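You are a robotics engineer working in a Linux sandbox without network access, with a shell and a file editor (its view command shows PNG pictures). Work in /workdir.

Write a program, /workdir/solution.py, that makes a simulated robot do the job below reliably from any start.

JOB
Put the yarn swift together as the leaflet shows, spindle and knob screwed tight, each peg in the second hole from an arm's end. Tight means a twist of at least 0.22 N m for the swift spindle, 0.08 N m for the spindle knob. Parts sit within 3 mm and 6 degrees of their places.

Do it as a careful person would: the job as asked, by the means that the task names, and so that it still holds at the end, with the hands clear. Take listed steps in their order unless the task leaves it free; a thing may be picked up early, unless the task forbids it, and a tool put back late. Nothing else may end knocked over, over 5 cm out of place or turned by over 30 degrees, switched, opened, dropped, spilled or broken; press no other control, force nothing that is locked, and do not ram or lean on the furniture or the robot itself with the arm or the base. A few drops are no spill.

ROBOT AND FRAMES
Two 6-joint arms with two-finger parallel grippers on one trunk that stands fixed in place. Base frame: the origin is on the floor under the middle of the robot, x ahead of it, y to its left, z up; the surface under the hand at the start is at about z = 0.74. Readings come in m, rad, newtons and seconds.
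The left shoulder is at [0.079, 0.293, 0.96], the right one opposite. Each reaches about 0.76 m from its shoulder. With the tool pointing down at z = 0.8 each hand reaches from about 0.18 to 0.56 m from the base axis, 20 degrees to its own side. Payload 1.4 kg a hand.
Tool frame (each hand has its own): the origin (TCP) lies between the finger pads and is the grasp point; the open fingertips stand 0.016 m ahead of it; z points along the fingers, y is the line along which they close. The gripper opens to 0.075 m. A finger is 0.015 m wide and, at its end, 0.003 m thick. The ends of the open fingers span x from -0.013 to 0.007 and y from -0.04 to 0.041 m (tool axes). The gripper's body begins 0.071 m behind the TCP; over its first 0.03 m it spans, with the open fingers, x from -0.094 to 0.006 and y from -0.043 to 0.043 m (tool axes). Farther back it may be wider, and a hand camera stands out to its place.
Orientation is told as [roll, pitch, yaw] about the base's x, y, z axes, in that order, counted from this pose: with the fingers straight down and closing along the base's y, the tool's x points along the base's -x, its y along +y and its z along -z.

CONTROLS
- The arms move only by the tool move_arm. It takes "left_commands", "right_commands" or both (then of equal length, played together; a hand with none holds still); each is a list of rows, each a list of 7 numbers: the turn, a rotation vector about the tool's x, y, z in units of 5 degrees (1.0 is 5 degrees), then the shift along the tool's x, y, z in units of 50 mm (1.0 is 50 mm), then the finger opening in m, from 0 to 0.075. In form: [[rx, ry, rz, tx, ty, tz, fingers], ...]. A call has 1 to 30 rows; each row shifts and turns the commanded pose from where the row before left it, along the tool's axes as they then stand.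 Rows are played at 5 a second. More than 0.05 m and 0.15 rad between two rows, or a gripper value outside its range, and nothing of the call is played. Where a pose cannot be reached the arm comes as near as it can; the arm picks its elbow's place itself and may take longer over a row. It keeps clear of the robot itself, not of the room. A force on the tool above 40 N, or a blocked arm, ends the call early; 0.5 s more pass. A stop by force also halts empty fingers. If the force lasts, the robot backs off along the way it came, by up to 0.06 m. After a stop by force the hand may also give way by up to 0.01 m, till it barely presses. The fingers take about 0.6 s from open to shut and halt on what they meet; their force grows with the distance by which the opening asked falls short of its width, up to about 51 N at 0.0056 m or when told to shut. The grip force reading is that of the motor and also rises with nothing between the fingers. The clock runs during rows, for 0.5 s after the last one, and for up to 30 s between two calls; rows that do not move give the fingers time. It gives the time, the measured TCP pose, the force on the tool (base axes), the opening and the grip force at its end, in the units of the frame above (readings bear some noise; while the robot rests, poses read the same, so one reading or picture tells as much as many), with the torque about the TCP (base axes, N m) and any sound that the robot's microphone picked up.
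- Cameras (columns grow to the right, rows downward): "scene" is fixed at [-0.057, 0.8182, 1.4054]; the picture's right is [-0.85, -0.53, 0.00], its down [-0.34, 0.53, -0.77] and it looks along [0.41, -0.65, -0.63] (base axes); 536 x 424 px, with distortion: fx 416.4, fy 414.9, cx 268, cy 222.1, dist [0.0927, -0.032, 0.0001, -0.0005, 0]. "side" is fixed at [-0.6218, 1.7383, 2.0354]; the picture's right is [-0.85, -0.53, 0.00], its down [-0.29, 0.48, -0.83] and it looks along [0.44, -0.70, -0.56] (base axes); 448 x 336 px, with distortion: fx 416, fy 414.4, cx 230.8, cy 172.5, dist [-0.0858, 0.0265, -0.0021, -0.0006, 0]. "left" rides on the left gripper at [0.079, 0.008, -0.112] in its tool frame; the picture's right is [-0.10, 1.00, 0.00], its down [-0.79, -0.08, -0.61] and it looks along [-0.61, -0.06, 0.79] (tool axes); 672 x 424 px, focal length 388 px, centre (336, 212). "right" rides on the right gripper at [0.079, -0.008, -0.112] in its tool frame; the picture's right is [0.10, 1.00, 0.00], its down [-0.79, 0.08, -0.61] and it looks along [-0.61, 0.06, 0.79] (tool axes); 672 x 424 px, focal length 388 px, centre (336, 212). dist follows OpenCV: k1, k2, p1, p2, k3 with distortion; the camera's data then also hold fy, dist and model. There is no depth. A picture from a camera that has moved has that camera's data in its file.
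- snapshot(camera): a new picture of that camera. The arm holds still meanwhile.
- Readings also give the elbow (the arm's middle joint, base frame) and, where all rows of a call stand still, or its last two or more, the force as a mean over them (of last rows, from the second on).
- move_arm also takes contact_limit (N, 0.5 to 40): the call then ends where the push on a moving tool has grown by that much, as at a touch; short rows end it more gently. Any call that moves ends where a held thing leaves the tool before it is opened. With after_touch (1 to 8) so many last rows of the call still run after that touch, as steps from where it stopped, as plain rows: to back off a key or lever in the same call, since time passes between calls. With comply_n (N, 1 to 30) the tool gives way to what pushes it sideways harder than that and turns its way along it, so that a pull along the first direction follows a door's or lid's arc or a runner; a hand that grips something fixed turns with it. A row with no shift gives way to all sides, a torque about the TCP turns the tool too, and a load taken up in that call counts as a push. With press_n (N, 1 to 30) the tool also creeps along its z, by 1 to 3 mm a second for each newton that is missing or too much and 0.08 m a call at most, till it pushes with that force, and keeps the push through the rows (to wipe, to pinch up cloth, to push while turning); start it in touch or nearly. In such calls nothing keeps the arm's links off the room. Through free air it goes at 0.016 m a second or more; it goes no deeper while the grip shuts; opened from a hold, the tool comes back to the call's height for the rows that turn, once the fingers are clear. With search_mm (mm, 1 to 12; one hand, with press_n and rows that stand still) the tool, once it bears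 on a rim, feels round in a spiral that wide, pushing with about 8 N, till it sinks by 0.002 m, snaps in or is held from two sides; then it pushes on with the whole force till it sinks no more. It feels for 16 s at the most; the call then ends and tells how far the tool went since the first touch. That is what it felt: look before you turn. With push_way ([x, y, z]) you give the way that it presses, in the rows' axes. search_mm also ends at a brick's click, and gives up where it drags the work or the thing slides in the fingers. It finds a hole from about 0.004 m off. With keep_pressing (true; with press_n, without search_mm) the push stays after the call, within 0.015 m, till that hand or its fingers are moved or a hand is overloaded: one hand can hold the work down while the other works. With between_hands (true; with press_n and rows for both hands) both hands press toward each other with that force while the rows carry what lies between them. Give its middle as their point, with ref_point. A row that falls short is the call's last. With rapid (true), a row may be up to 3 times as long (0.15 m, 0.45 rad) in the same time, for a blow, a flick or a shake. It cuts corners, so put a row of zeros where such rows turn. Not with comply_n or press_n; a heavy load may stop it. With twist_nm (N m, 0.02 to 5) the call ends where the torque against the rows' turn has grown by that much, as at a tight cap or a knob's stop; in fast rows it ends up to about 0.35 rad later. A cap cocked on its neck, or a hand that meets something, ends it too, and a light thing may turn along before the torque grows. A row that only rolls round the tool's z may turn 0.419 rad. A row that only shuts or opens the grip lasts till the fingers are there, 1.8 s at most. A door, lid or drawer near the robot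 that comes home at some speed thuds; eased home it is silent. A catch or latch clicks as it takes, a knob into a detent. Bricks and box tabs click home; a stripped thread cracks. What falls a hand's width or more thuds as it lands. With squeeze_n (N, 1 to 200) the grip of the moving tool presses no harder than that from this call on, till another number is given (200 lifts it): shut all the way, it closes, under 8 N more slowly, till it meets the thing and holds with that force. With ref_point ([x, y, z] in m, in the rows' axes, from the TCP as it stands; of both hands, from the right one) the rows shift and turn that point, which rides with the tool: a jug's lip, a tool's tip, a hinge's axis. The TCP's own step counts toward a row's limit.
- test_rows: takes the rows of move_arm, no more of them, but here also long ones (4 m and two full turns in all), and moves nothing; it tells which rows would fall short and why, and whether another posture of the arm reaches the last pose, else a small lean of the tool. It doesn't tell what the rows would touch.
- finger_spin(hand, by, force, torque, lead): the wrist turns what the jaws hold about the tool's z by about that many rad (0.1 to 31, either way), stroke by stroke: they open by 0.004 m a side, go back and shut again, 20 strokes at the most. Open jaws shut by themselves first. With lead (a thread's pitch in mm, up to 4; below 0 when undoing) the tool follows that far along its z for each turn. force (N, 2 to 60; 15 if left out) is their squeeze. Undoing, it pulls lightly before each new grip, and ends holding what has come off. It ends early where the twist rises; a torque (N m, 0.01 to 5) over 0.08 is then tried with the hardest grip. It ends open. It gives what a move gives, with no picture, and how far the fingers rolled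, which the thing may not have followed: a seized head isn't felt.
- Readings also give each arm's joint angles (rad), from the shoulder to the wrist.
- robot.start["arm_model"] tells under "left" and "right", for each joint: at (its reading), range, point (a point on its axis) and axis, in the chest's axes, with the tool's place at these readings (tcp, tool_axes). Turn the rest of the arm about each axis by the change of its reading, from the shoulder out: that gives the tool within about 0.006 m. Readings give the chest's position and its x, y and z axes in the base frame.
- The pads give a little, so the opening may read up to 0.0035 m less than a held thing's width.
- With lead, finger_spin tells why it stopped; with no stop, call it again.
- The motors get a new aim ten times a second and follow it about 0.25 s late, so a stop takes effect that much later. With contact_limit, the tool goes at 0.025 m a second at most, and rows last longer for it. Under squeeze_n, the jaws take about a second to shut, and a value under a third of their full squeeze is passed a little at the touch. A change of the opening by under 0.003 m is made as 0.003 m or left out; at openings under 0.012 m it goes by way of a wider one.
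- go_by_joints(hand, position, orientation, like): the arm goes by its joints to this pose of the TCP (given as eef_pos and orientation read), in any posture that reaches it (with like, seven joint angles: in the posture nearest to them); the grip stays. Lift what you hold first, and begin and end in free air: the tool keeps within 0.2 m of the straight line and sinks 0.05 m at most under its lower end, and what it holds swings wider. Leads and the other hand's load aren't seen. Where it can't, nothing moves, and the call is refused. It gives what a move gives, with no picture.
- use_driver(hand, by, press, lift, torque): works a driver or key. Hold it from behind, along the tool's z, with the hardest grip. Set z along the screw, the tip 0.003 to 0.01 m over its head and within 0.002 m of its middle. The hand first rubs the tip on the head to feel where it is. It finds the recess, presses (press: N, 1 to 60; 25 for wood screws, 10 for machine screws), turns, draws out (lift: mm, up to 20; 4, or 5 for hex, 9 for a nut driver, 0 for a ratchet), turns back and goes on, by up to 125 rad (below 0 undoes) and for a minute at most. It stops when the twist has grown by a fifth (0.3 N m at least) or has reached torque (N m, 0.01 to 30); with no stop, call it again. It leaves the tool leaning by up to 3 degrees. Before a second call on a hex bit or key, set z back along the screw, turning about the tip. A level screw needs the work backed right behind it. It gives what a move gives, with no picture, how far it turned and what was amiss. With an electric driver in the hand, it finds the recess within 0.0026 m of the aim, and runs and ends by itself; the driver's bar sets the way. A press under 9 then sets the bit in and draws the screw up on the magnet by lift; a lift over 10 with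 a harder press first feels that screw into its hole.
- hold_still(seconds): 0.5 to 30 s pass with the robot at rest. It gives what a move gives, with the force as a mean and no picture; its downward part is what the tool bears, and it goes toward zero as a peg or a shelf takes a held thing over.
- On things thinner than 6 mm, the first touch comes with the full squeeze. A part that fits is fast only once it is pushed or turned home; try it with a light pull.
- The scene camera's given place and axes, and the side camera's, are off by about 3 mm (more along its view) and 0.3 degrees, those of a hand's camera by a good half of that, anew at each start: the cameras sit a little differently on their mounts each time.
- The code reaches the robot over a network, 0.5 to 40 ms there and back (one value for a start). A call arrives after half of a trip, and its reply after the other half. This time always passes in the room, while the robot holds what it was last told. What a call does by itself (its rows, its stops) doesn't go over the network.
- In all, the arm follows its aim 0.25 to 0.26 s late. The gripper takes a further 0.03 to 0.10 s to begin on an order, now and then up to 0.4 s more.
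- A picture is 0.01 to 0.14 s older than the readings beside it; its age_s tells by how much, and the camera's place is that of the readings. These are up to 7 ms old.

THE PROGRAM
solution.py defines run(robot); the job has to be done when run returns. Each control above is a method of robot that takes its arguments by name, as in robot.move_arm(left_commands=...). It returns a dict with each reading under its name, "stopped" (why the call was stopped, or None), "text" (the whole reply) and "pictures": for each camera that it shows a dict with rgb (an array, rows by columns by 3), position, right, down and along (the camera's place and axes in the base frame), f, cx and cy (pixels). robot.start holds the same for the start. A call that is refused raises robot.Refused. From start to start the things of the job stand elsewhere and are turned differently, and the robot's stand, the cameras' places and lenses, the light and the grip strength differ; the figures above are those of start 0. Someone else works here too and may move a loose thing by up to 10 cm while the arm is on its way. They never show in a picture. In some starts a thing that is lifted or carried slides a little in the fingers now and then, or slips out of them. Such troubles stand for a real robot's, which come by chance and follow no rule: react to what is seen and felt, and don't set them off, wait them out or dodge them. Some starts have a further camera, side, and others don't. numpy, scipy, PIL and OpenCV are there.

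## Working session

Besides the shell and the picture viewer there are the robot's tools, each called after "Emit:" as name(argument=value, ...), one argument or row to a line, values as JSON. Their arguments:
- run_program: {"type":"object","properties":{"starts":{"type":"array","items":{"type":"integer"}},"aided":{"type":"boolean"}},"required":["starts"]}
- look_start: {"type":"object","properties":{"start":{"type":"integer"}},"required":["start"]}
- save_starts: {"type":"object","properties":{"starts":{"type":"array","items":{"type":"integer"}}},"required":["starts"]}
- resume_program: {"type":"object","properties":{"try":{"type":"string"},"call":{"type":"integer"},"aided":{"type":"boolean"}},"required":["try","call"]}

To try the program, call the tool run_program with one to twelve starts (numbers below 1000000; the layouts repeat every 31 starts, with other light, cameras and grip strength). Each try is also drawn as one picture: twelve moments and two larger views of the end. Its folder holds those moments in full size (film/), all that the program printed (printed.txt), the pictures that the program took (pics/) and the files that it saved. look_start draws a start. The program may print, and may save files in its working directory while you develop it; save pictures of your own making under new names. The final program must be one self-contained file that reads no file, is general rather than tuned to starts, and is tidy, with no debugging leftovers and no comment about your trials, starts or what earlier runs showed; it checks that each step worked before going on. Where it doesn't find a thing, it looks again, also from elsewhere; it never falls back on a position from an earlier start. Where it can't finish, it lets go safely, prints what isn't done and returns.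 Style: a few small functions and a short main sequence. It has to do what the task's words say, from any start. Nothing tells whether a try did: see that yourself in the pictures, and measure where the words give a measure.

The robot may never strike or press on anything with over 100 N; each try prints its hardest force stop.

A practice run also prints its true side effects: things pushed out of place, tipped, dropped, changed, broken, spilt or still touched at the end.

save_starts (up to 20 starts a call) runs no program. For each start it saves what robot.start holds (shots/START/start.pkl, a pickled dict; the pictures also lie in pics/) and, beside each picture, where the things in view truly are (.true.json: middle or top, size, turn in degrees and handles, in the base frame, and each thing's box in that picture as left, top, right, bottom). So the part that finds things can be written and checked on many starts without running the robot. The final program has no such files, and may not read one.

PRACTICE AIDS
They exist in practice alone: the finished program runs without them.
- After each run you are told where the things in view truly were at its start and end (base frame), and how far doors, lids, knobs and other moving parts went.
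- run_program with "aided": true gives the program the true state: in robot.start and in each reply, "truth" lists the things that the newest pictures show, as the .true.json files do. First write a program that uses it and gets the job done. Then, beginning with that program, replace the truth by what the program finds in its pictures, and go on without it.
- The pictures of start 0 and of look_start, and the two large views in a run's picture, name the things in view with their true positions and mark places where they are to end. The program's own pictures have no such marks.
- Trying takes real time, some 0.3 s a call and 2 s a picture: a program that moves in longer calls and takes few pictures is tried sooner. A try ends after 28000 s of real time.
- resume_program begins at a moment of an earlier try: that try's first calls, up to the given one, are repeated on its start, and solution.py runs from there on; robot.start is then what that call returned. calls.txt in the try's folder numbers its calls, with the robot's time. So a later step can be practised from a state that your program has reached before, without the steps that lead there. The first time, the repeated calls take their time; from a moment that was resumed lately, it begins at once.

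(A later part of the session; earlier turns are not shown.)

Emit:
run_program(
  starts=[1,13,20,112,8,21,22,23,25,26,29,30],
  aided=true,
)

```text
start 1: the program ran to its end; ended at 748 s after 493 calls; force stops 0; side effects: none; picture: runs/026_start1/film.png
truly, at the start (base frame, m): lower swift foot middle [0.4, 0.068, 0.752], turned -93.0 degrees; upper swift foot middle [0.505, 0.306, 0.752], turned -74.0 degrees; bearing ring middle [0.403, -0.183, 0.745], turned 141.0 degrees; swift arm middle [0.291, 0.282, 0.748], turned 104.0 degrees; swift arm middle [0.282, -0.192, 0.748], turned -83.0 degrees; yarn peg middle [0.541, -0.192, 0.805], turned -114.0 degrees; yarn peg middle [0.592, -0.214, 0.805], turned -114.0 degrees; yarn peg middle [0.519, -0.242, 0.805], turned -114.0 degrees; yarn peg middle [0.57, -0.265, 0.805], turned -114.0 degrees; swift spindle middle [0.556, 0.043, 0.757], turned 18.0 degrees; spindle knob middle [0.587, -0.043, 0.751], turned -170.0 degrees; red t-shirt middle [0.445, -0.77, 0.742], its own corners (two of the hem, then the upper outer ends) [[0.227, -0.637, 0.742], [0.254, -0.937, 0.743], [0.566, -0.99, 0.743], [0.525, -0.531, 0.743]], the middle of its top edge [0.624, -0.754, 0.742], 100% lying open
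truly, at the end (base frame, m): lower swift foot middle [0.386, 0.126, 0.752], turned -90.0 degrees; upper swift foot middle [0.386, 0.126, 0.752], turned 0.0 degrees; bearing ring middle [0.386, 0.126, 0.801], turned 108.0 degrees; swift arm middle [0.386, 0.126, 0.814], turned -180.0 degrees; swift arm middle [0.386, 0.126, 0.814], turned -90.0 degrees; yarn peg middle [0.246, 0.125, 0.857], turned -60.0 degrees; yarn peg middle [0.385, 0.266, 0.857], turned -90.0 degrees; yarn peg middle [0.387, -0.014, 0.857], turned -150.0 degrees; yarn peg middle [0.526, 0.126, 0.857], turned -89.0 degrees; swift spindle middle [0.386, 0.126, 0.789], turned -128.0 degrees; spindle knob middle [0.386, 0.126, 0.835], turned 93.0 degrees; red t-shirt middle [0.445, -0.77, 0.742], its own corners (two of the hem, then the upper outer ends) [[0.227, -0.637, 0.742], [0.254, -0.937, 0.743], [0.566, -0.99, 0.743], [0.525, -0.531, 0.743]], the middle of its top edge [0.624, -0.754, 0.742], 100% lying open
the knob is not where it was; trying again
The yarn swift is together.

start 13: the program ran to its end; ended at 790 s after 555 calls; force stops 0; side effects: none; picture: runs/026_start13/film.png
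truly, at the start (base frame, m): lower swift foot middle [0.429, 0.232, 0.752], turned -4.0 degrees; upper swift foot middle [0.429, 0.414, 0.752], turned 57.0 degrees; bearing ring middle [0.269, -0.146, 0.745], turned 158.0 degrees; swift arm middle [0.229, 0.467, 0.748], turned -97.0 degrees; swift arm middle [0.354, -0.017, 0.748], turned -96.0 degrees; yarn peg middle [0.491, -0.099, 0.805], turned -86.0 degrees; yarn peg middle [0.547, -0.095, 0.805], turned -86.0 degrees; yarn peg middle [0.495, -0.154, 0.805], turned -86.0 degrees; yarn peg middle [0.551, -0.15, 0.805], turned -86.0 degrees; swift spindle middle [0.556, 0.116, 0.757], turned -120.0 degrees; spindle knob middle [0.44, 0.094, 0.751], turned 44.0 degrees; red t-shirt middle [0.395, -0.619, 0.742], its own corners (two of the hem, then the upper outer ends) [[0.178, -0.487, 0.742], [0.204, -0.787, 0.743], [0.516, -0.84, 0.743], [0.476, -0.381, 0.743]], the middle of its top edge [0.574, -0.604, 0.742], 100% lying open; peg block middle [0.518, -0.082, 0.755], turned -86.0 degrees; leaflet middle [0.712, 0.203, 0.873], turned -89.0 degrees
truly, at the end (base frame, m): lower swift foot middle [0.397, 0.255, 0.752], turned 44.0 degrees; upper swift foot middle [0.397, 0.255, 0.752], turned -45.0 degrees; bearing ring middle [0.397, 0.255, 0.801], turned 169.0 degrees; swift arm middle [0.398, 0.255, 0.814], turned 139.0 degrees; swift arm middle [0.398, 0.255, 0.814], turned -131.0 degrees; yarn peg middle [0.503, 0.162, 0.857], turned -99.0 degrees; yarn peg middle [0.49, 0.36, 0.857], turned 16.0 degrees; yarn peg middle [0.305, 0.15, 0.857], turned -120.0 degrees; yarn peg middle [0.293, 0.348, 0.857], turned 35.0 degrees; swift spindle middle [0.397, 0.255, 0.789], turned 65.0 degrees; spindle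 knob middle [0.397, 0.255, 0.835], turned -158.0 degrees; red t-shirt middle [0.395, -0.619, 0.742], its own corners (two of the hem, then the upper outer ends) [[0.178, -0.487, 0.742], [0.204, -0.787, 0.743], [0.516, -0.84, 0.743], [0.476, -0.381, 0.743]], the middle of its top edge [0.574, -0.604, 0.742], 100% lying open
The yarn swift is together.

start 20: the program ran to its end; ended at 874 s after 580 calls; force stops 0; side effects: none; picture: runs/026_start20/film.png
truly, at the start (base frame, m): lower swift foot middle [0.411, 0.145, 0.752], turned 1.0 degrees; upper swift foot middle [0.398, 0.37, 0.752], turned -119.0 degrees; bearing ring middle [0.517, 0.048, 0.745], turned 65.0 degrees; swift arm middle [0.204, 0.327, 0.748], turned -89.0 degrees; swift arm middle [0.27, -0.144, 0.748], turned -96.0 degrees; yarn peg middle [0.388, -0.17, 0.805], turned -78.0 degrees; yarn peg middle [0.442, -0.158, 0.805], turned -78.0 degrees; yarn peg middle [0.399, -0.224, 0.805], turned -78.0 degrees; yarn peg middle [0.454, -0.212, 0.805], turned -78.0 degrees; swift spindle middle [0.542, -0.066, 0.756], turned -95.0 degrees; spindle knob middle [0.368, 0.075, 0.751], turned -165.0 degrees; peg block middle [0.412, -0.149, 0.755], turned -78.0 degrees; red t-shirt middle [0.395, -0.72, 0.742], its own corners (two of the hem, then the upper outer ends) [[0.177, -0.587, 0.742], [0.204, -0.887, 0.743], [0.516, -0.94, 0.743], [0.475, -0.481, 0.743]], the middle of its top edge [0.574, -0.704, 0.742], 100% lying open; leaflet middle [0.702, 0.089, 0.873], turned -87.0 degrees
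truly, at the end (base frame, m): lower swift foot middle [0.39, 0.152, 0.752], turned 1.0 degrees; upper swift foot middle [0.39, 0.152, 0.752], turned 92.0 degrees; bearing ring middle [0.391, 0.152, 0.801], turned 126.0 degrees; swift arm middle [0.391, 0.152, 0.814], turned -84.0 degrees; swift arm middle [0.391, 0.152, 0.814], turned 6.0 degrees; yarn peg middle [0.251, 0.138, 0.857], turned 8.0 degrees; yarn peg middle [0.53, 0.166, 0.857], turned -83.0 degrees; yarn peg middle [0.404, 0.013, 0.857], turned 3.0 degrees; yarn peg middle [0.377, 0.291, 0.857], turned 36.0 degrees; swift spindle middle [0.39, 0.152, 0.789], turned -8.0 degrees; spindle knob middle [0.39, 0.152, 0.835], turned 2.0 degrees; red t-shirt middle [0.395, -0.72, 0.742], its own corners (two of the hem, then the upper outer ends) [[0.177, -0.587, 0.742], [0.204, -0.887, 0.743], [0.516, -0.94, 0.743], [0.475, -0.481, 0.743]], the middle of its top edge [0.574, -0.704, 0.742], 100% lying open
the left arm was stopped: stopped in row 16 (left hand): the held thing left the tool; the commanded pose is now the measured one; trying again
the spindle is not where it was; trying again
The yarn swift is together.

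start 112: the program ran to its end; ended at 1017 s after 635 calls; force stops 0; side effects: none; picture: runs/026_start112/film.png
truly, at the start (base frame, m): lower swift foot middle [0.498, 0.132, 0.752], turned -4.0 degrees; upper swift foot middle [0.504, 0.338, 0.752], turned -102.0 degrees; bearing ring middle [0.294, 0.139, 0.745], turned -146.0 degrees; swift arm middle [0.292, 0.376, 0.748], turned -82.0 degrees; swift arm middle [0.289, -0.118, 0.748], turned -78.0 degrees; yarn peg middle [0.558, -0.139, 0.805], turned -79.0 degrees; yarn peg middle [0.612, -0.128, 0.805], turned -79.0 degrees; yarn peg middle [0.568, -0.193, 0.805], turned -79.0 degrees; yarn peg middle [0.623, -0.182, 0.805], turned -79.0 degrees; swift spindle middle [0.612, 0.019, 0.757], turned 34.0 degrees; spindle knob middle [0.507, 0.041, 0.751], turned -15.0 degrees; red t-shirt middle [0.445, -0.72, 0.742], its own corners (two of the hem, then the upper outer ends) [[0.227, -0.587, 0.742], [0.254, -0.887, 0.743], [0.566, -0.94, 0.743], [0.525, -0.481, 0.743]], the middle of its top edge [0.624, -0.704, 0.742], 100% lying open; peg block middle [0.582, -0.118, 0.755], turned -79.0 degrees; leaflet middle [0.784, 0.13, 0.873], turned -90.0 degrees
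truly, at the end (base frame, m): lower swift foot middle [0.385, 0.213, 0.752], turned -105.0 degrees; upper swift foot middle [0.385, 0.212, 0.752], turned -15.0 degrees; bearing ring middle [0.385, 0.213, 0.801], turned -120.0 degrees; swift arm middle [0.385, 0.213, 0.814], turned -13.0 degrees; swift arm middle [0.385, 0.213, 0.814], turned 77.0 degrees; yarn peg middle [0.521, 0.182, 0.857], turned 137.0 degrees; yarn peg middle [0.352, 0.077, 0.857], turned -57.0 degrees; yarn peg middle [0.417, 0.349, 0.857], turned 90.0 degrees; yarn peg middle [0.248, 0.244, 0.857], turned -24.0 degrees; swift spindle middle [0.385, 0.213, 0.789], turned 85.0 degrees; spindle knob middle [0.385, 0.213, 0.835], turned 180.0 degrees; red t-shirt middle [0.445, -0.72, 0.742], its own corners (two of the hem, then the upper outer ends) [[0.227, -0.587, 0.742], [0.254, -0.887, 0.743], [0.566, -0.94, 0.743], [0.525, -0.481, 0.743]], the middle of its top edge [0.624, -0.704, 0.742], 100% lying open
the spindle is not where it was; trying again
the peg does not go in; trying again
The yarn swift is together.

start 8: the program ran to its end; ended at 808 s after 569 calls; force stops 0; side effects: none; picture: runs/026_start8/film.png
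truly, at the start (base frame, m): lower swift foot middle [0.512, 0.233, 0.752], turned -94.0 degrees; upper swift foot middle [0.335, 0.402, 0.752], turned -83.0 degrees; bearing ring middle [0.348, 0.219, 0.745], turned 173.0 degrees; swift arm middle [0.203, 0.201, 0.748], turned 88.0 degrees; swift arm middle [0.307, -0.054, 0.748], turned -102.0 degrees; yarn peg middle [0.47, -0.195, 0.805], turned -87.0 degrees; yarn peg middle [0.525, -0.192, 0.805], turned -87.0 degrees; yarn peg middle [0.472, -0.25, 0.805], turned -87.0 degrees; yarn peg middle [0.528, -0.247, 0.805], turned -87.0 degrees; swift spindle middle [0.522, -0.122, 0.795], turned -87.0 degrees; spindle knob middle [0.445, -0.035, 0.751], turned -26.0 degrees; red t-shirt middle [0.395, -0.719, 0.742], its own corners (two of the hem, then the upper outer ends) [[0.178, -0.587, 0.742], [0.204, -0.887, 0.743], [0.516, -0.94, 0.743], [0.476, -0.481, 0.743]], the middle of its top edge [0.575, -0.704, 0.742], 100% lying open; peg block middle [0.497, -0.179, 0.755], turned -87.0 degrees
truly, at the end (base frame, m): lower swift foot middle [0.384, 0.121, 0.752], turned -107.0 degrees; upper swift foot middle [0.384, 0.121, 0.752], turned -16.0 degrees; bearing ring middle [0.384, 0.121, 0.801], turned -110.0 degrees; swift arm middle [0.384, 0.121, 0.814], turned 166.0 degrees; swift arm middle [0.384, 0.121, 0.814], turned -104.0 degrees; yarn peg middle [0.249, 0.155, 0.857], turned -20.0 degrees; yarn peg middle [0.52, 0.086, 0.857], turned -5.0 degrees; yarn peg middle [0.349, -0.015, 0.857], turned -58.0 degrees; yarn peg middle [0.419, 0.256, 0.857], turned -90.0 degrees; swift spindle middle [0.384, 0.121, 0.789], turned -63.0 degrees; spindle knob middle [0.384, 0.121, 0.835], turned 119.0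 degrees; red t-shirt middle [0.395, -0.719, 0.742], its own corners (two of the hem, then the upper outer ends) [[0.178, -0.587, 0.742], [0.204, -0.887, 0.743], [0.516, -0.94, 0.743], [0.476, -0.481, 0.743]], the middle of its top edge [0.575, -0.704, 0.742], 100% lying open
the upper arm can't be cleared away; trying again
the ring is not where it was; trying again
the left arm was stopped: stopped in row 1 (left hand): the held thing left the tool; the commanded pose is now the measured one; trying again
The yarn swift is together.

start 21: the program ran to its end; ended at 690 s after 486 calls; force stops 0; side effects: none; picture: runs/026_start21/film.png
truly, at the start (base frame, m): lower swift foot middle [0.372, 0.103, 0.752], turned 2.0 degrees; upper swift foot middle [0.361, 0.341, 0.752], turned -96.0 degrees; bearing ring middle [0.497, 0.265, 0.745], turned -18.0 degrees; swift arm middle [0.258, 0.368, 0.748], turned 90.0 degrees; swift arm middle [0.292, -0.158, 0.748], turned -73.0 degrees; yarn peg middle [0.426, -0.231, 0.805], turned -93.0 degrees; yarn peg middle [0.482, -0.233, 0.805], turned -93.0 degrees; yarn peg middle [0.424, -0.286, 0.805], turned -93.0 degrees; yarn peg middle [0.48, -0.288, 0.805], turned -93.0 degrees; swift spindle middle [0.541, -0.116, 0.757], turned 103.0 degrees; spindle knob middle [0.474, -0.012, 0.751], turned -146.0 degrees; peg block middle [0.455, -0.217, 0.755], turned -93.0 degrees; leaflet middle [0.717, 0.156, 0.873], turned -89.0 degrees; red t-shirt middle [0.395, -0.77, 0.742], its own corners (two of the hem, then the upper outer ends) [[0.177, -0.637, 0.742], [0.204, -0.937, 0.743], [0.516, -0.99, 0.743], [0.475, -0.531, 0.743]], the middle of its top edge [0.574, -0.754, 0.742], 100%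 lying open
truly, at the end (base frame, m): lower swift foot middle [0.394, 0.126, 0.752], turned -1.0 degrees; upper swift foot middle [0.394, 0.126, 0.752], turned 89.0 degrees; bearing ring middle [0.394, 0.126, 0.801], turned -155.0 degrees; swift arm middle [0.394, 0.126, 0.814], turned -93.0 degrees; swift arm middle [0.394, 0.126, 0.814], turned -3.0 degrees; yarn peg middle [0.387, -0.014, 0.857], turned -125.0 degrees; yarn peg middle [0.534, 0.119, 0.857], turned -2.0 degrees; yarn peg middle [0.254, 0.133, 0.857], turned -16.0 degrees; yarn peg middle [0.401, 0.266, 0.857], turned -92.0 degrees; swift spindle middle [0.394, 0.126, 0.789], turned 67.0 degrees; spindle knob middle [0.394, 0.126, 0.835], turned -73.0 degrees; red t-shirt middle [0.395, -0.77, 0.742], its own corners (two of the hem, then the upper outer ends) [[0.177, -0.637, 0.742], [0.204, -0.937, 0.743], [0.516, -0.99, 0.743], [0.475, -0.531, 0.743]], the middle of its top edge [0.574, -0.754, 0.742], 100% lying open
the peg is not where it was; trying again
The yarn swift is together.

start 22: the program ran to its end; ended at 725 s after 525 calls; force stops 0; side effects: none; picture: runs/026_start22/film.png
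truly, at the start (base frame, m): lower swift foot middle [0.489, 0.273, 0.752], turned -1.0 degrees; upper swift foot middle [0.508, 0.505, 0.752], turned 144.0 degrees; bearing ring middle [0.235, 0.166, 0.745], turned -32.0 degrees; swift arm middle [0.297, 0.532, 0.748], turned -94.0 degrees; swift arm middle [0.328, 0.031, 0.748], turned -81.0 degrees; yarn peg middle [0.456, -0.015, 0.805], turned -76.0 degrees; yarn peg middle [0.51, -0.002, 0.805], turned -76.0 degrees; yarn peg middle [0.469, -0.068, 0.805], turned -76.0 degrees; yarn peg middle [0.523, -0.055, 0.805], turned -76.0 degrees; swift spindle middle [0.543, 0.159, 0.757], turned 152.0 degrees; spindle knob middle [0.477, 0.186, 0.751], turned -76.0 degrees; red t-shirt middle [0.445, -0.569, 0.742], its own corners (two of the hem, then the upper outer ends) [[0.228, -0.437, 0.742], [0.254, -0.737, 0.743], [0.566, -0.79, 0.743], [0.526, -0.331, 0.743]], the middle of its top edge [0.624, -0.554, 0.742], 100% lying open; peg block middle [0.48, 0.006, 0.755], turned -76.0 degrees
truly, at the end (base frame, m): lower swift foot middle [0.402, 0.281, 0.752], turned -3.0 degrees; upper swift foot middle [0.402, 0.281, 0.752], turned 87.0 degrees; bearing ring middle [0.401, 0.281, 0.801], turned -37.0 degrees; swift arm middle [0.401, 0.281, 0.814], turned -93.0 degrees; swift arm middle [0.401, 0.281, 0.814], turned -3.0 degrees; yarn peg middle [0.409, 0.421, 0.857], turned -91.0 degrees; yarn peg middle [0.541, 0.274, 0.857], turned -34.0 degrees; yarn peg middle [0.394, 0.142, 0.857], turned -122.0 degrees; yarn peg middle [0.262, 0.288, 0.857], turned -108.0 degrees; swift spindle middle [0.402, 0.281, 0.789], turned 78.0 degrees; spindle knob middle [0.402, 0.281, 0.835], turned -21.0 degrees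; red t-shirt middle [0.445, -0.569, 0.742], its own corners (two of the hem, then the upper outer ends) [[0.228, -0.437, 0.742], [0.254, -0.737, 0.743], [0.566, -0.79, 0.743], [0.526, -0.331, 0.743]], the middle of its top edge [0.624, -0.554, 0.742], 100% lying open
the lower foot is not where it was; trying again
The yarn swift is together.

start 23: the program ran to its end; ended at 714 s after 514 calls; force stops 0; side effects: none; picture: runs/026_start23/film.png
truly, at the start (base frame, m): lower swift foot middle [0.41, 0.291, 0.752], turned 0.0 degrees; upper swift foot middle [0.449, 0.519, 0.752], turned 115.0 degrees; bearing ring middle [0.546, 0.127, 0.745], turned 121.0 degrees; swift arm middle [0.266, 0.539, 0.748], turned 106.0 degrees; swift arm middle [0.297, 0.023, 0.748], turned -85.0 degrees; yarn peg middle [0.45, -0.064, 0.805], turned -56.0 degrees; yarn peg middle [0.496, -0.033, 0.805], turned -56.0 degrees; yarn peg middle [0.48, -0.11, 0.805], turned -56.0 degrees; yarn peg middle [0.527, -0.079, 0.805], turned -56.0 degrees; swift spindle middle [0.459, 0.135, 0.757], turned 142.0 degrees; spindle knob middle [0.395, 0.136, 0.751], turned -122.0 degrees; red t-shirt middle [0.395, -0.569, 0.742], its own corners (two of the hem, then the upper outer ends) [[0.178, -0.437, 0.742], [0.204, -0.737, 0.743], [0.516, -0.79, 0.743], [0.476, -0.331, 0.743]], the middle of its top edge [0.574, -0.554, 0.742], 100% lying open; peg block middle [0.465, -0.036, 0.755], turned -56.0 degrees; leaflet middle [0.719, 0.222, 0.873], turned -92.0 degrees
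truly, at the end (base frame, m): lower swift foot middle [0.412, 0.3, 0.752], turned -4.0 degrees; upper swift foot middle [0.412, 0.3, 0.752], turned 86.0 degrees; bearing ring middle [0.412, 0.299, 0.801], turned 40.0 degrees; swift arm middle [0.412, 0.299, 0.814], turned 83.0 degrees; swift arm middle [0.412, 0.3, 0.814], turned -7.0 degrees; yarn peg middle [0.551, 0.284, 0.857], turned -95.0 degrees; yarn peg middle [0.273, 0.316, 0.857], turned -67.0 degrees; yarn peg middle [0.396, 0.16, 0.857], turned -68.0 degrees; yarn peg middle [0.429, 0.439, 0.857], turned -51.0 degrees; swift spindle middle [0.412, 0.3, 0.789], turned 49.0 degrees; spindle knob middle [0.412, 0.3, 0.835], turned 99.0 degrees; red t-shirt middle [0.395, -0.569, 0.742], its own corners (two of the hem, then the upper outer ends) [[0.178, -0.437, 0.742], [0.204, -0.737, 0.743], [0.516, -0.79, 0.743], [0.476, -0.331, 0.743]], the middle of its top edge [0.574, -0.554, 0.742], 100% lying open
The yarn swift is together.

start 25: the program ran to its end; ended at 212 s after 75 calls; force stops 0; side effects: none; picture: runs/026_start25/film.png
truly, at the start (base frame, m): lower swift foot middle [0.202, 0.008, 0.752], turned -83.0 degrees; upper swift foot middle [0.523, 0.368, 0.752], turned 76.0 degrees; bearing ring middle [0.398, 0.149, 0.745], turned -106.0 degrees; swift arm middle [0.294, 0.328, 0.748], turned -87.0 degrees; swift arm middle [0.327, -0.143, 0.748], turned -88.0 degrees; yarn peg middle [0.485, -0.206, 0.805], turned -121.0 degrees; yarn peg middle [0.533, -0.235, 0.805], turned -121.0 degrees; yarn peg middle [0.457, -0.253, 0.805], turned -121.0 degrees; yarn peg middle [0.505, -0.282, 0.805], turned -121.0 degrees; swift spindle middle [0.653, -0.253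, 0.758], turned 64.0 degrees; spindle knob middle [0.464, 0.044, 0.751], turned 56.0 degrees; red t-shirt middle [0.395, -0.77, 0.742], its own corners (two of the hem, then the upper outer ends) [[0.177, -0.637, 0.742], [0.204, -0.937, 0.743], [0.516, -0.99, 0.743], [0.475, -0.531, 0.743]], the middle of its top edge [0.574, -0.754, 0.742], 100% lying open; peg block middle [0.517, -0.207, 0.755], turned -121.0 degrees
truly, at the end (base frame, m): lower swift foot middle [0.202, 0.008, 0.752], turned -83.0 degrees; upper swift foot middle [0.523, 0.368, 0.752], turned 76.0 degrees; bearing ring middle [0.398, 0.149, 0.745], turned -106.0 degrees; swift arm middle [0.476, -0.029, 0.748], turned -121.0 degrees; swift arm middle [0.327, -0.143, 0.748], turned -88.0 degrees; yarn peg middle [0.485, -0.206, 0.805], turned -121.0 degrees; yarn peg middle [0.533, -0.235, 0.805], turned -121.0 degrees; yarn peg middle [0.457, -0.253, 0.805], turned -121.0 degrees; yarn peg middle [0.505, -0.282, 0.805], turned -121.0 degrees; swift spindle middle [0.653, -0.253, 0.758], turned 64.0 degrees; spindle knob middle [0.464, 0.044, 0.751], turned 56.0 degrees; red t-shirt middle [0.395, -0.77, 0.742], its own corners (two of the hem, then the upper outer ends) [[0.177, -0.637, 0.742], [0.204, -0.937, 0.743], [0.516, -0.99, 0.743], [0.475, -0.531, 0.743]], the middle of its top edge [0.574, -0.754, 0.742], 100% lying open
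the left arm was stopped: it fell short; trying again
the left arm was stopped: it fell short; trying again
the right arm was stopped: it fell short; trying again
the right arm was stopped: it fell short; trying again
the left arm was stopped: it fell short; trying again
the right arm was stopped: it fell short; trying again
the right arm was stopped: it fell short; trying again
Not done: laying the lower foot, crossing the feet, setting the spindle in, tightening the spindle, putting the ring on, putting the lower arm on, putting the upper arm on, putting the knob on, tightening the knob, setting peg 1, setting peg 2, setting peg 3, setting peg 4, squaring the arms up

start 26: the program ran to its end; ended at 799 s after 568 calls; force stops 0; side effects: none; picture: runs/026_start26/film.png
truly, at the start (base frame, m): lower swift foot middle [0.456, 0.285, 0.752], turned 24.0 degrees; upper swift foot middle [0.413, 0.61, 0.752], turned -120.0 degrees; bearing ring middle [0.416, 0.433, 0.745], turned 80.0 degrees; swift arm middle [0.237, 0.549, 0.748], turned -79.0 degrees; swift arm middle [0.253, 0.017, 0.748], turned -87.0 degrees; yarn peg middle [0.378, 0.016, 0.805], turned -75.0 degrees; yarn peg middle [0.432, 0.03, 0.805], turned -75.0 degrees; yarn peg middle [0.392, -0.037, 0.805], turned -75.0 degrees; yarn peg middle [0.446, -0.023, 0.805], turned -75.0 degrees; swift spindle middle [0.443, 0.148, 0.757], turned 164.0 degrees; spindle knob middle [0.528, 0.114, 0.751], turned 81.0 degrees; red t-shirt middle [0.395, -0.569, 0.742], its own corners (two of the hem, then the upper outer ends) [[0.178, -0.437, 0.742], [0.204, -0.737, 0.743], [0.516, -0.79, 0.743], [0.476, -0.331, 0.743]], the middle of its top edge [0.574, -0.554, 0.742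], 100% lying open; peg block middle [0.401, 0.038, 0.755], turned -75.0 degrees
truly, at the end (base frame, m): lower swift foot middle [0.401, 0.287, 0.752], turned 60.0 degrees; upper swift foot middle [0.402, 0.287, 0.752], turned 150.0 degrees; bearing ring middle [0.401, 0.287, 0.801], turned -116.0 degrees; swift arm middle [0.401, 0.287, 0.814], turned 147.0 degrees; swift arm middle [0.401, 0.287, 0.814], turned 57.0 degrees; yarn peg middle [0.326, 0.169, 0.857], turned -109.0 degrees; yarn peg middle [0.477, 0.405, 0.857], turned -67.0 degrees; yarn peg middle [0.283, 0.362, 0.857], turned 87.0 degrees; yarn peg middle [0.519, 0.212, 0.857], turned -3.0 degrees; swift spindle middle [0.401, 0.287, 0.789], turned 51.0 degrees; spindle knob middle [0.401, 0.287, 0.835], turned -99.0 degrees; red t-shirt middle [0.395, -0.569, 0.742], its own corners (two of the hem, then the upper outer ends) [[0.178, -0.437, 0.742], [0.204, -0.737, 0.743], [0.516, -0.79, 0.743], [0.476, -0.331, 0.743]], the middle of its top edge [0.574, -0.554, 0.742], 100% lying open
The yarn swift is together.

start 29: the program ran to its end; ended at 847 s after 570 calls; force stops 0; side effects: none; picture: runs/026_start29/film.png
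truly, at the start (base frame, m): lower swift foot middle [0.407, 0.189, 0.752], turned 92.0 degrees; upper swift foot middle [0.6, 0.354, 0.752], turned -96.0 degrees; bearing ring middle [0.486, 0.014, 0.745], turned -28.0 degrees; swift arm middle [0.316, 0.379, 0.748], turned -97.0 degrees; swift arm middle [0.315, -0.115, 0.748], turned -94.0 degrees; yarn peg middle [0.488, -0.209, 0.805], turned -76.0 degrees; yarn peg middle [0.542, -0.196, 0.805], turned -76.0 degrees; yarn peg middle [0.501, -0.262, 0.805], turned -76.0 degrees; yarn peg middle [0.556, -0.249, 0.805], turned -76.0 degrees; swift spindle middle [0.591, -0.002, 0.757], turned -18.0 degrees; spindle knob middle [0.555, 0.155, 0.751], turned 57.0 degrees; red t-shirt middle [0.445, -0.72, 0.742], its own corners (two of the hem, then the upper outer ends) [[0.227, -0.587, 0.742], [0.254, -0.887, 0.743], [0.566, -0.94, 0.743], [0.525, -0.481, 0.743]], the middle of its top edge [0.624, -0.704, 0.742], 100% lying open; peg block middle [0.512, -0.188, 0.755], turned -76.0 degrees
truly, at the end (base frame, m): lower swift foot middle [0.392, 0.088, 0.752], turned -177.0 degrees; upper swift foot middle [0.392, 0.088, 0.752], turned 93.0 degrees; bearing ring middle [0.392, 0.088, 0.801], turned -8.0 degrees; swift arm middle [0.392, 0.088, 0.814], turned 95.0 degrees; swift arm middle [0.392, 0.088, 0.814], turned 5.0 degrees; yarn peg middle [0.253, 0.076, 0.857], turned 17.0 degrees; yarn peg middle [0.532, 0.099, 0.857], turned -98.0 degrees; yarn peg middle [0.403, -0.052, 0.857], turned -9.0 degrees; yarn peg middle [0.381, 0.227, 0.857], turned -54.0 degrees; swift spindle middle [0.392, 0.088, 0.789], turned -46.0 degrees; spindle knob middle [0.392, 0.088, 0.835], turned 1.0 degrees; red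 t-shirt middle [0.445, -0.72, 0.742], its own corners (two of the hem, then the upper outer ends) [[0.227, -0.587, 0.742], [0.254, -0.887, 0.743], [0.566, -0.94, 0.743], [0.525, -0.481, 0.743]], the middle of its top edge [0.624, -0.704, 0.742], 100% lying open
the feet do not go into each other; trying again
the spindle is not where it was; trying again
the ring is not where it was; trying again
The yarn swift is together.

start 30: the program ran to its end; ended at 771 s after 536 calls; force stops 0; side effects: none; picture: runs/026_start30/film.png
truly, at the start (base frame, m): lower swift foot middle [0.47, 0.232, 0.752], turned 4.0 degrees; upper swift foot middle [0.482, 0.44, 0.752], turned -85.0 degrees; bearing ring middle [0.561, 0.485, 0.745], turned 19.0 degrees; swift arm middle [0.366, 0.494, 0.748], turned -84.0 degrees; swift arm middle [0.299, -0.021, 0.748], turned -96.0 degrees; yarn peg middle [0.497, -0.1, 0.805], turned -115.0 degrees; yarn peg middle [0.548, -0.124, 0.805], turned -115.0 degrees; yarn peg middle [0.473, -0.15, 0.805], turned -115.0 degrees; yarn peg middle [0.524, -0.174, 0.805], turned -115.0 degrees; swift spindle middle [0.642, 0.108, 0.757], turned -16.0 degrees; spindle knob middle [0.505, 0.093, 0.751], turned 174.0 degrees; red t-shirt middle [0.495, -0.62, 0.742], its own corners (two of the hem, then the upper outer ends) [[0.277, -0.487, 0.742], [0.304, -0.787, 0.743], [0.616, -0.84, 0.743], [0.575, -0.381, 0.743]], the middle of its top edge [0.674, -0.604, 0.742], 100% lying open; peg block middle [0.529, -0.099, 0.755], turned -115.0 degrees
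truly, at the end (base frame, m): lower swift foot middle [0.438, 0.207, 0.752], turned -18.0 degrees; upper swift foot middle [0.438, 0.207, 0.752], turned -107.0 degrees; swift arm middle [0.437, 0.207, 0.814], turned -105.0 degrees; swift arm middle [0.438, 0.207, 0.814], turned -15.0 degrees; yarn peg middle [0.401, 0.072, 0.857], turned -120.0 degrees; yarn peg middle [0.573, 0.17, 0.857], turned -156.0 degrees; yarn peg middle [0.474, 0.342, 0.857], turned -117.0 degrees; yarn peg middle [0.303, 0.245, 0.857], turned -91.0 degrees; swift spindle middle [0.438, 0.207, 0.789], turned -143.0 degrees; spindle knob middle [0.438, 0.207, 0.835], turned 19.0 degrees; red t-shirt middle [0.495, -0.62, 0.742], its own corners (two of the hem, then the upper outer ends) [[0.277, -0.487, 0.742], [0.304, -0.787, 0.743], [0.616, -0.84, 0.743], [0.575, -0.381, 0.743]], the middle of its top edge [0.674, -0.604, 0.742], 100% lying open
the left arm was stopped: stopped in row 5 (left hand): the held thing left the tool; the commanded pose is now the measured one; trying again
The yarn swift is together.
```

```bash
cd /workdir; grep -v "^ look\|^   #" runs/026_start25/log.txt | cut -c1-200 | head -60; tail -50 runs/026_start25/log.txt | cut -c1-260
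```

```text
   found leaflet [0.62, 0.152, 0.74] 
   found block [0.52, -0.207, 0.755] 
   found lower arm [0.299, 0.326, 0.748] 
   found upper arm [0.331, -0.143, 0.748] 
   found lower foot [0.526, 0.368, 0.752] 
   found knob [0.466, 0.054, 0.752] 
   found ring [0.401, 0.157, 0.745] 
   found spindle [0.657, -0.243, 0.757] lying
   found block [0.517, -0.199, 0.755] 
   found spindle [0.655, -0.245, 0.757] lying
   found upper foot [0.201, 0.009, 0.752] 
>> twins foot -43 [(np.float64(0.69), 321), (np.float64(0.86), 291)]
>> twins arm 38 [(np.float64(0.72), 490), (np.float64(0.65), 463)]
    truth lower foot [0.202, 0.008, 0.752] y-83 est y-84 est-true [-0.8  2.1 -0.1]
    truth upper foot [0.523, 0.368, 0.752] y76 est y76 est-true [-2.3 -3.1  0. ]
    truth ring [0.398, 0.149, 0.745] y-106 est y0 est-true [-0.2  3.6 -0. ]
    truth lower arm [0.294, 0.328, 0.748] y-87 est y-87 est-true [-0.5  0.3  0. ]
    truth upper arm [0.327, -0.143, 0.748] y-88 est y-88 est-true [-1.9  1.9  0. ]
    truth peg [0.485, -0.206, 0.805] y-121 est y-121 est-true [-1.6  4.6  0.2]
    truth peg [0.533, -0.235, 0.805] y-121 est y-121 est-true [-1.3  4.7  0.4]
    truth peg [0.457, -0.253, 0.805] y-121 est y-121 est-true [-2.   4.5  0.1]
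    truth peg [0.505, -0.282, 0.805] y-121 est y-121 est-true [-1.8  4.6  0.3]
    truth spindle [0.653, -0.253, 0.758] y64 est y-31 est-true [ 1.5  4.5 -1. ]
    truth knob [0.464, 0.044, 0.751] y56 est y-2 est-true [-1.5  4.   0.4]
== checkpoint survey call 14 t 48
>> site 4.8 905 [0.38 0.26] 60
PLAN relay lower arm 3.0 ('right', array([3.14, 0.9 , 0.  , 0.03, 0.  ]), array([ 0.47, -0.03]))
PLAN lower foot 7.0 left [ 0.    0.    0.07  0.04 -0.18]
PLAN relay lower foot 7.7 ('left', array([ 0.  ,  0.  ,  0.07,  0.04, -0.18]), array([0.39, 0.42]))
TROUBLE lay_foot the left arm was stopped: it fell short
== checkpoint trouble_37 call 37 t 104
>> site 1.8 905 [0.38 0.26] 60
PLAN lower foot 16.7 left [ 0.   -0.3   0.04  0.04 -0.18]
PLAN relay lower foot 17.4 ('left', array([ 0.  , -0.3 ,  0.04,  0.04, -0.18]), array([0.36, 0.34]))
TROUBLE lay_foot the left arm was stopped: it fell short
== checkpoint trouble_41 call 41 t 115
>> site 1.8 905 [0.38 0.26] 60
PLAN lower foot 16.8 right [ 3.14  0.6  -0.05  0.04  0.18]
PLAN relay lower foot 17.5 ('right', array([ 3.14,  0.45, -0.07,  0.04,  0.18]), array([0.33, 0.25]))
TROUBLE lay_foot the right arm was stopped: it fell short
== checkpoint trouble_48 call 48 t 138
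>> site 1.8 905 [0.38 0.26] 60
PLAN lower foot 17.7 right [ 3.14  0.9  -0.07  0.04  0.18]
PLAN relay lower foot 18.3 ('right', array([ 3.14,  0.9 , -0.07,  0.04,  0.18]), array([0.38, 0.3 ]))
TROUBLE lay_foot the right arm was stopped: it fell short
== checkpoint trouble_52 call 52 t 149
>> site 1.8 905 [0.38 0.26] 60
PLAN lower foot 18.5 left [ 0.    0.    0.07  0.04 -0.18]
PLAN relay lower foot 18.5 ('right', array([ 3.14,  0.3 , -0.07,  0.04,  0.18]), array([0.34, 0.24]))
TROUBLE lay_foot the left arm was stopped: it fell short
== checkpoint trouble_60 call 60 t 174
>> site 1.8 905 [0.38 0.26] 60
PLAN lower foot 19.8 right [ 3.14  0.6  -0.05  0.04  0.18]
PLAN relay lower foot 18.5 ('right', array([ 3.14,  0.3 , -0.07,  0.04,  0.18]), array([0.28, 0.19]))
TROUBLE lay_foot the right arm was stopped: it fell short
== checkpoint trouble_67 call 67 t 195
>> site 1.8 905 [0.38 0.26] 60
PLAN lower foot 20.4 left [ 0.   -0.3   0.05  0.04 -0.18]
PLAN relay lower foot 18.3 ('right', array([ 3.14,  0.3 , -0.07,  0.04,  0.18]), array([0.26, 0.16]))
TROUBLE lay_foot the right arm was stopped: it fell short
   #48 137.5s r go_by_joints {'position': [0.2095, -0.0417, 0.8089], 'orientation': [0.157, -0.62, 1.592], 'like': [0.845, 0.175, 0.0, 2.449, 0.147, 1.042, -0.695]} [0.2098, -0.042, 0.8091] F [-0.5, -0.8, -0.3] M [-0.01, 0.02, -0.01] g 0.0574 0 
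TROUBLE lay_foot the right arm was stopped: it fell short
== checkpoint trouble_48 call 48 t 138
   #49 138.4s r 1r  [0.21, -0.0421, 0.8091] F [0.6, -0.3, 0.1] M [-0.02, -0.01, 0.0] g 0.0713 0 
   #50 139.7s r 4r  [0.2084, -0.0447, 0.8473] F [0.2, 0.1, -1.2] M [0.02, -0.02, 0.02] g 0.0713 0 
>> site 1.8 905 [0.38 0.26] 60
PLAN lower foot 17.7 right [ 3.14  0.9  -0.07  0.04  0.18]
PLAN relay lower foot 18.3 ('right', array([ 3.14,  0.9 , -0.07,  0.04,  0.18]), array([0.38, 0.3 ]))
   #51 148.7s r 6r  [0.2155, -0.0743, 0.8128] F [-0.8, -0.3, -1.5] M [0.02, -0.02, -0.01] g 0.0574 0 right hand out of reach, approached as far as the arm can: row 5 (row 5: the arm would meet the robot's body; short by 0.008 m and 0.052 rad)
   #52 149.4s r go_by_joints {'position': [0.2155, -0.0743, 0.8128], 'orientation': [0.204, -0.846, 1.527], 'like': [0.618, 0.096, 0.0, 2.642, -0.017, 0.791, -0.826]} [0.2154, -0.0743, 0.8127] F [-1.0, -0.5, -0.3] M [0.01, -0.03, 0.0] g 0.0574 0 
TROUBLE lay_foot the right arm was stopped: it fell short
== checkpoint trouble_52 call 52 t 149
   #53 150.3s r 1r  [0.2152, -0.0743, 0.8127] F [0.2, 0.6, 0.4] M [0.03, -0.01, 0.01] g 0.0713 0 
   #54 151.7s r 4r  [0.2142, -0.0762, 0.8501] F [0.0, 0.2, -1.7] M [0.05, -0.04, 0.03] g 0.0713 0 
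>> site 1.8 905 [0.38 0.26] 60
PLAN lower foot 18.5 left [ 0.    0.    0.07  0.04 -0.18]
PLAN relay lower foot 18.5 ('right', array([ 3.14,  0.3 , -0.07,  0.04,  0.18]), array([0.34, 0.24]))
   #55 163.0s r 30r  [0.2834, -0.4886, 0.9157] F [0.7, 0.3, 0.2] M [-0.01, 0.01, 0.05] g 0.0713 0 
   #56 165.6s r 10r  [0.1658, -0.5765, 0.9488] F [0.1, 0.1, -0.2] M [-0.02, 0.03, 0.05] g 0.0713 0 
   #57 172.1s l 27r  [0.2087, -0.0785, 0.8232] F [-0.3, 3.1, -0.1] M [0.0, 0.02, 0.02] g 0.0571 0 
 look 14 left Uarm(-1,-2,-1|0.3) Lfoot Larm block peg.
   #59 173.3s l 2r  [0.2078, -0.0827, 0.8102] F [0.3, 0.6, 0.3] M [0.02, 0.02, -0.03] g 0.0571 0 left hand out of reach, approached as far as the arm can: row 2 (row 2: the arm would meet the robot's body; short by 0.014 m and 0.0 rad)
   #60 174.0s l go_by_joints {'position': [0.2078, -0.0827, 0.8102], 'orientation': [-0.187, -0.066, -1.468], 'like': [1.155, 0.827, 0.0, 1.342, 0.967, 1.374, -0.318]} [0.2086, -0.0825, 0.8106] F [0.3, -0.1, -0.2] M [0.01, 0.0, -0.01] g 0.0571 0 
TROUBLE lay_foot the left arm was stopped: it fell short
== checkpoint trouble_60 call 60 t 174
   #61 175.2s l 1r  [0.2091, -0.0823, 0.8105] F [-0.2, 0.2, 0.1] M [0.0, 0.01, -0.05] g 0.0710 0 
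   #62 176.6s l 4r  [0.2084, -0.0802, 0.8464] F [0.5, -1.2, -1.1] M [0.01, -0.01, 0.0] g 0.0710 0 
>> site 1.8 905 [0.38 0.26] 60
PLAN lower foot 19.8 right [ 3.14  0.6  -0.05  0.04  0.18]
PLAN relay lower foot 18.5 ('right', array([ 3.14,  0.3 , -0.07,  0.04,  0.18]), array([0.28, 0.19]))
   #63 187.6s l 27r  [0.163, 0.5766, 0.9586] F [1.4, 2.8, 0.6] M [-0.01, 0.02, -0.03] g 0.0710 0 
   #64 193.4s r 23r  [0.2159, -0.0457, 0.8168] F [0.2, -0.4, 0.8] M [-0.01, 0.01, -0.01] g 0.0574 0 
 look 15 right Lfoot Uarm Ufoot ring(0,-0,-0|1.0)
   #66 194.5s r 2r  [0.2104, -0.0393, 0.808] F [0.4, -0.1, 1.3] M [-0.02, 0.03, 0.02] g 0.0574 0 right hand out of reach, approached as far as the arm can: row 2 (row 2: the arm would meet the robot's body; short by 0.013 m and 0.017 rad)
   #67 195.2s r go_by_joints {'position': [0.2104, -0.0393, 0.808], 'orientation': [0.157, -0.616, 1.59], 'like': [0.85, 0.185, 0.0, 2.44, 0.143, 1.045, -0.688]} [0.2107, -0.0396, 0.808] F [0.1, -0.3, 1.1] M [-0.02, -0.02, 0.02] g 0.0574 0 
TROUBLE lay_foot the right arm was stopped: it fell short
== checkpoint trouble_67 call 67 t 195
   #68 196.5s r 1r  [0.2109, -0.0397, 0.808] F [0.4, 0.0, 0.2] M [0.01, -0.02, -0.02] g 0.0713 0 
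   #69 197.8s r 4r  [0.2109, -0.0417, 0.846] F [-0.4, -0.4, -0.4] M [-0.02, -0.01, 0.0] g 0.0713 0 
>> site 1.8 905 [0.38 0.26] 60
PLAN lower foot 20.4 left [ 0.   -0.3   0.05  0.04 -0.18]
PLAN relay lower foot 18.3 ('right', array([ 3.14,  0.3 , -0.07,  0.04,  0.18]), array([0.26, 0.16]))
   #70 203.3s r 6r  [0.2127, -0.0635, 0.8173] F [0.0, -1.0, 0.0] M [0.0, 0.0, -0.01] g 0.0574 0 
 look 16 right Lfoot Uarm ring Ufoot
   #72 204.5s r 2r  [0.2101, -0.0551, 0.8] F [0.9, 0.2, -1.2] M [0.03, -0.01, 0.01] g 0.0574 0 
   #73 205.2s r 3r  [0.2097, -0.0549, 0.8] F [0.4, -0.2, 0.7] M [-0.01, 0.04, 0.0] g 0.0574 0 right hand out of reach, approached as far as the arm can: row 1 (row 1: the arm would meet the robot's body; short by 0.009 m and 0.0 rad)
   #74 205.9s r go_by_joints {'position': [0.2097, -0.0549, 0.8], 'orientation': [0.136, -0.321, 1.651], 'like': [0.939, 0.288, 0.0, 2.262, 0.435, 1.258, -0.709]} [0.21, -0.0551, 0.8] F [0.1, -0.2, 0.0] M [0.0, -0.02, -0.01] g 0.0574 0 
TROUBLE lay_foot the right arm was stopped: it fell short
== checkpoint trouble_74 call 74 t 206
   #75 211.9s r 25r  [0.1652, -0.5764, 0.9473] F [0.4, -0.4, -0.5] M [-0.02, -0.01, 0.0] g 0.0574 0 
```

```bash
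cd /workdir; cat src/f_hand.py; grep -n "STAND" src/*.py | head
```

```text
# ---------------------------------------------------------------- hands

OPEN = 0.075
ARM_ERRORS = [0.03] * 5 + [0.07] + [0.03] * 4 + [0.006] * 3 + [0.012] * 2 + [0.005] * 3
WOBBLE = np.array([0.0006] * 3 + [0.0026] * 3)
MOST_LAG = np.array([0.01] * 3 + [0.04] * 3)


class Arm(Thing):
    """The tool's pose by its reading, with the joints' offsets and sag and the errors of the base and the tool."""

    def __init__(self, sign):
        super().__init__("arm", local=np.zeros(len(ARM_ERRORS)))
        self.sign, self.read, self.cache = sign, None, None

    def true(self, read, errors=None):
        e = self.local if errors is None else errors
        q = inverse(self.sign, read)
        T, joints = forward(self.sign, q)
        out = np.array([np.cos(q[0]), -self.sign * np.sin(q[0]), 0])
        load = np.r_[(joints[:3] - T[:3, 3]) @ out, (joints[3] - T[:3, 3]) @ np.cross(Z, out)]
        T = forward(self.sign, q + e[:6] + np.r_[0, e[6:10] * load, 0])[0] @ inv(T) @ read @ pose(e[15:])
        return moved(T, e[10:13], np.r_[e[13:15], 0], shoulder(self.sign))

    def note(self, read):
        self.read, self.cache = read, {}

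    @property
    def T(self):
        if "T" not in self.cache:
            self.cache["T"] = self.true(self.read)
        return self.cache["T"]

    def nudge(self, step):
        self.local = self.local + step
        self.cache.pop("T", None)

    def own_slope(self):
        if "slope" not in self.cache:
            steps = self.local + 1e-5 * np.eye(len(self.local))
            self.cache["slope"] = np.column_stack([gap(self.T, self.true(self.read, e)) / 1e-5 for e in steps])
        return self.cache["slope"]


def line(A, B, stride, turn=0.14):
    """The poses of the rows that lead straight from A to B."""
    d = gap(A, B)
    count = int(np.ceil(max(norm(d[:3]) / stride, norm(d[3:]) / min(turn, 9 * stride), 1e-3)))
    return [between(A, B, (i + 1) / count) for i in range(count)]


class Trouble(Exception):
    """A step did not go as planned."""


class Hand(Thing):
    """A gripper with its camera. It is told true poses, and works out the readings that go with them."""

    def __init__(self, robot, side, belief):
        self.robot, self.belief, self.sign = robot, belief, 1 if side == "left" else -1
        self.arm = belief.enter(Arm(self.sign), ARM_ERRORS)
        super().__init__(side, carrier=self.arm)
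        belief.enter(self, WOBBLE)
        self.grip, self.held, self.aligned, self.mishaps = OPEN, None, False, []
        self.note(robot.start)
        self.command, self.lag = self.arm.read, np.zeros(6)
        mount = inv(self.arm.read) @ stated_pose(robot.start["pictures"][side])
        self.camera = belief.enter(Thing("camera", local=mount, carrier=self), [0.002] * 3 + [0.003] * 3)

    def note(self, reply):
        R = Rotation.from_euler("xyz", reply[self.name + "_orientation"]).as_matrix() @ DOWN
        read = pose(reply[self.name + "_eef_pos"], R)
        if self.arm.read is not None:
            keep = np.exp(-norm(gap(self.arm.read, read) * [8, 8, 8, 2, 2, 2]) - 0.02)
            self.local = between(np.eye(4), self.local, keep)
            self.belief.loosen(self, WOBBLE * np.sqrt(1 - keep ** 2), keep)
            self.belief.loosen(self.arm, np.multiply(ARM_ERRORS, 0.02 * np.sqrt(1 - keep)))
        self.arm.note(read)
        self.reply, self.force = reply, np.array(reply[self.name + "_contact_force"])
        self.opening = reply[self.name + "_opening"]
        self.shape = gripper(round(self.opening * 500) * 2)

    def picture(self):
        return View(self.robot.snapshot(camera=self.name)["pictures"][self.name], self.camera)

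    def reading(self, T):
        """The reading at which the tool truly is at T."""
        read = T
        for _ in range(4):
            d = gap(self.arm.true(read) @ self.local, T)
            read = moved(read, d[:3], d[3:])
        return read

    def pushing(self, T, force, point):
        """The command under which the tool, held at T, pushes with that force at that point."""
        return sprung(self.sign, self.reading(T), np.r_[force, np.cross(point - T[:3, 3], force)])

    def joints(self, poses):
        """The joint readings, roughly, for true poses of the tool."""
        return inverse(self.sign, poses) - self.arm.local[:6]

    def play(self, path, grip=None, **options):
        """Set the fingers if a grip is given; then go through these readings, one a row, commanding ahead by the lag."""
        aims = [self.command]
        if grip is not None:
            self.grip, aims = grip, aims * 2
        for T in path:
            wanted = moved(T, self.lag[:3], self.lag[3:])
            aim = clamped(self.sign, wanted)
            if norm(gap(aim, wanted)[:3]) > 0.02:
                raise Trouble(f"the {self.name} arm does not reach that far")
            aims += line(aims[-1], aim, 0.049, 0.44 if "rapid" in options else 0.14)
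        for first in range(0, len(aims) - 1, 30):
            part = aims[first:first + 31]
            steps = [inv(A) @ B for A, B in zip(part, part[1:])]
            rows = [[*map(float, np.r_[np.degrees(rotvec(d)) / 5, d[:3, 3] / 0.05]), self.grip] for d in steps]
            self.note(self.robot.move_arm(**{self.name + "_commands": rows}, **options))
            self.command = part[-1]
            stopped = self.reply["stopped"]
            if stopped or "out of reach" in self.reply["text"] or norm(gap(self.command, self.arm.read)[:3]) > 0.06:
                self.rest()
                raise Trouble(f"the {self.name} arm was stopped: {stopped or 'it fell short'}")
            if self.held and self.opening < 0.003:
                raise Trouble(f"the {self.held.name} has slipped out")

    def rest(self):
        """Take the load off the arm: its command becomes the pose that it has."""
        here = {"position": "_eef_pos", "orientation": "_orientation", "like": "_joint angles"}
        self.command, self.lag = self.arm.read, np.zeros(6)
        self.note(self.robot.go_by_joints(hand=self.name, **{key: self.reply[self.name + v] for key, v in here.items()}))

    def trim(self):
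        """Make up, from now on, for what friction and load keep the tool behind its command in free air."""
        self.lag = np.clip(gap(self.arm.read, self.command), -MOST_LAG, MOST_LAG)

    def go(self, *poses, stride=0.02):
        path = [self.arm.read]
        for T in poses:
            path += line(path[-1], self.reading(T), stride)
        self.play(path[1:])

    def settle(self, T, within, tries=3):
        """Go to T in free air, and correct till it is that near."""
        for _ in range(tries):
            d = gap(self.T, T)
            if max(norm(d[:2]), abs(d[2]) / 2, norm(d[3:]) / 12) < within:
                break
            self.trim()
            self.go(T)

    def fingers(self, opening):
        self.grip = float(np.clip(opening, 0, OPEN))
        self.play([self.arm.read])
src/b_shapes.py:124:STAND = Shape(0.004).box((-0.09, -0.432, 0.8), (0.164, 0.432, 0.85)).box((-0.09, -0.04, 0.8), (-0.01, 0.04, 1.5))
src/b_shapes.py:125:STAND.box((0.01, 0.25, 0.8), (0.11, 0.35, 1.0)).box((0.01, -0.35, 0.8), (0.11, -0.25, 1.0))
src/g_bench.py:89:        self.stand, self.lost = Thing("stand", STAND), list(self.parts.values())
src/h_plan.py:34:STAND_RELIEF = Relief([Thing("stand", STAND)])
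src/h_plan.py:200:    return 0 if T[0, 3] > 0.36 else 10 * min(STAND_RELIEF.crowding(hand.reading(T)[None], hand_skin(opening))[0], 1)
```

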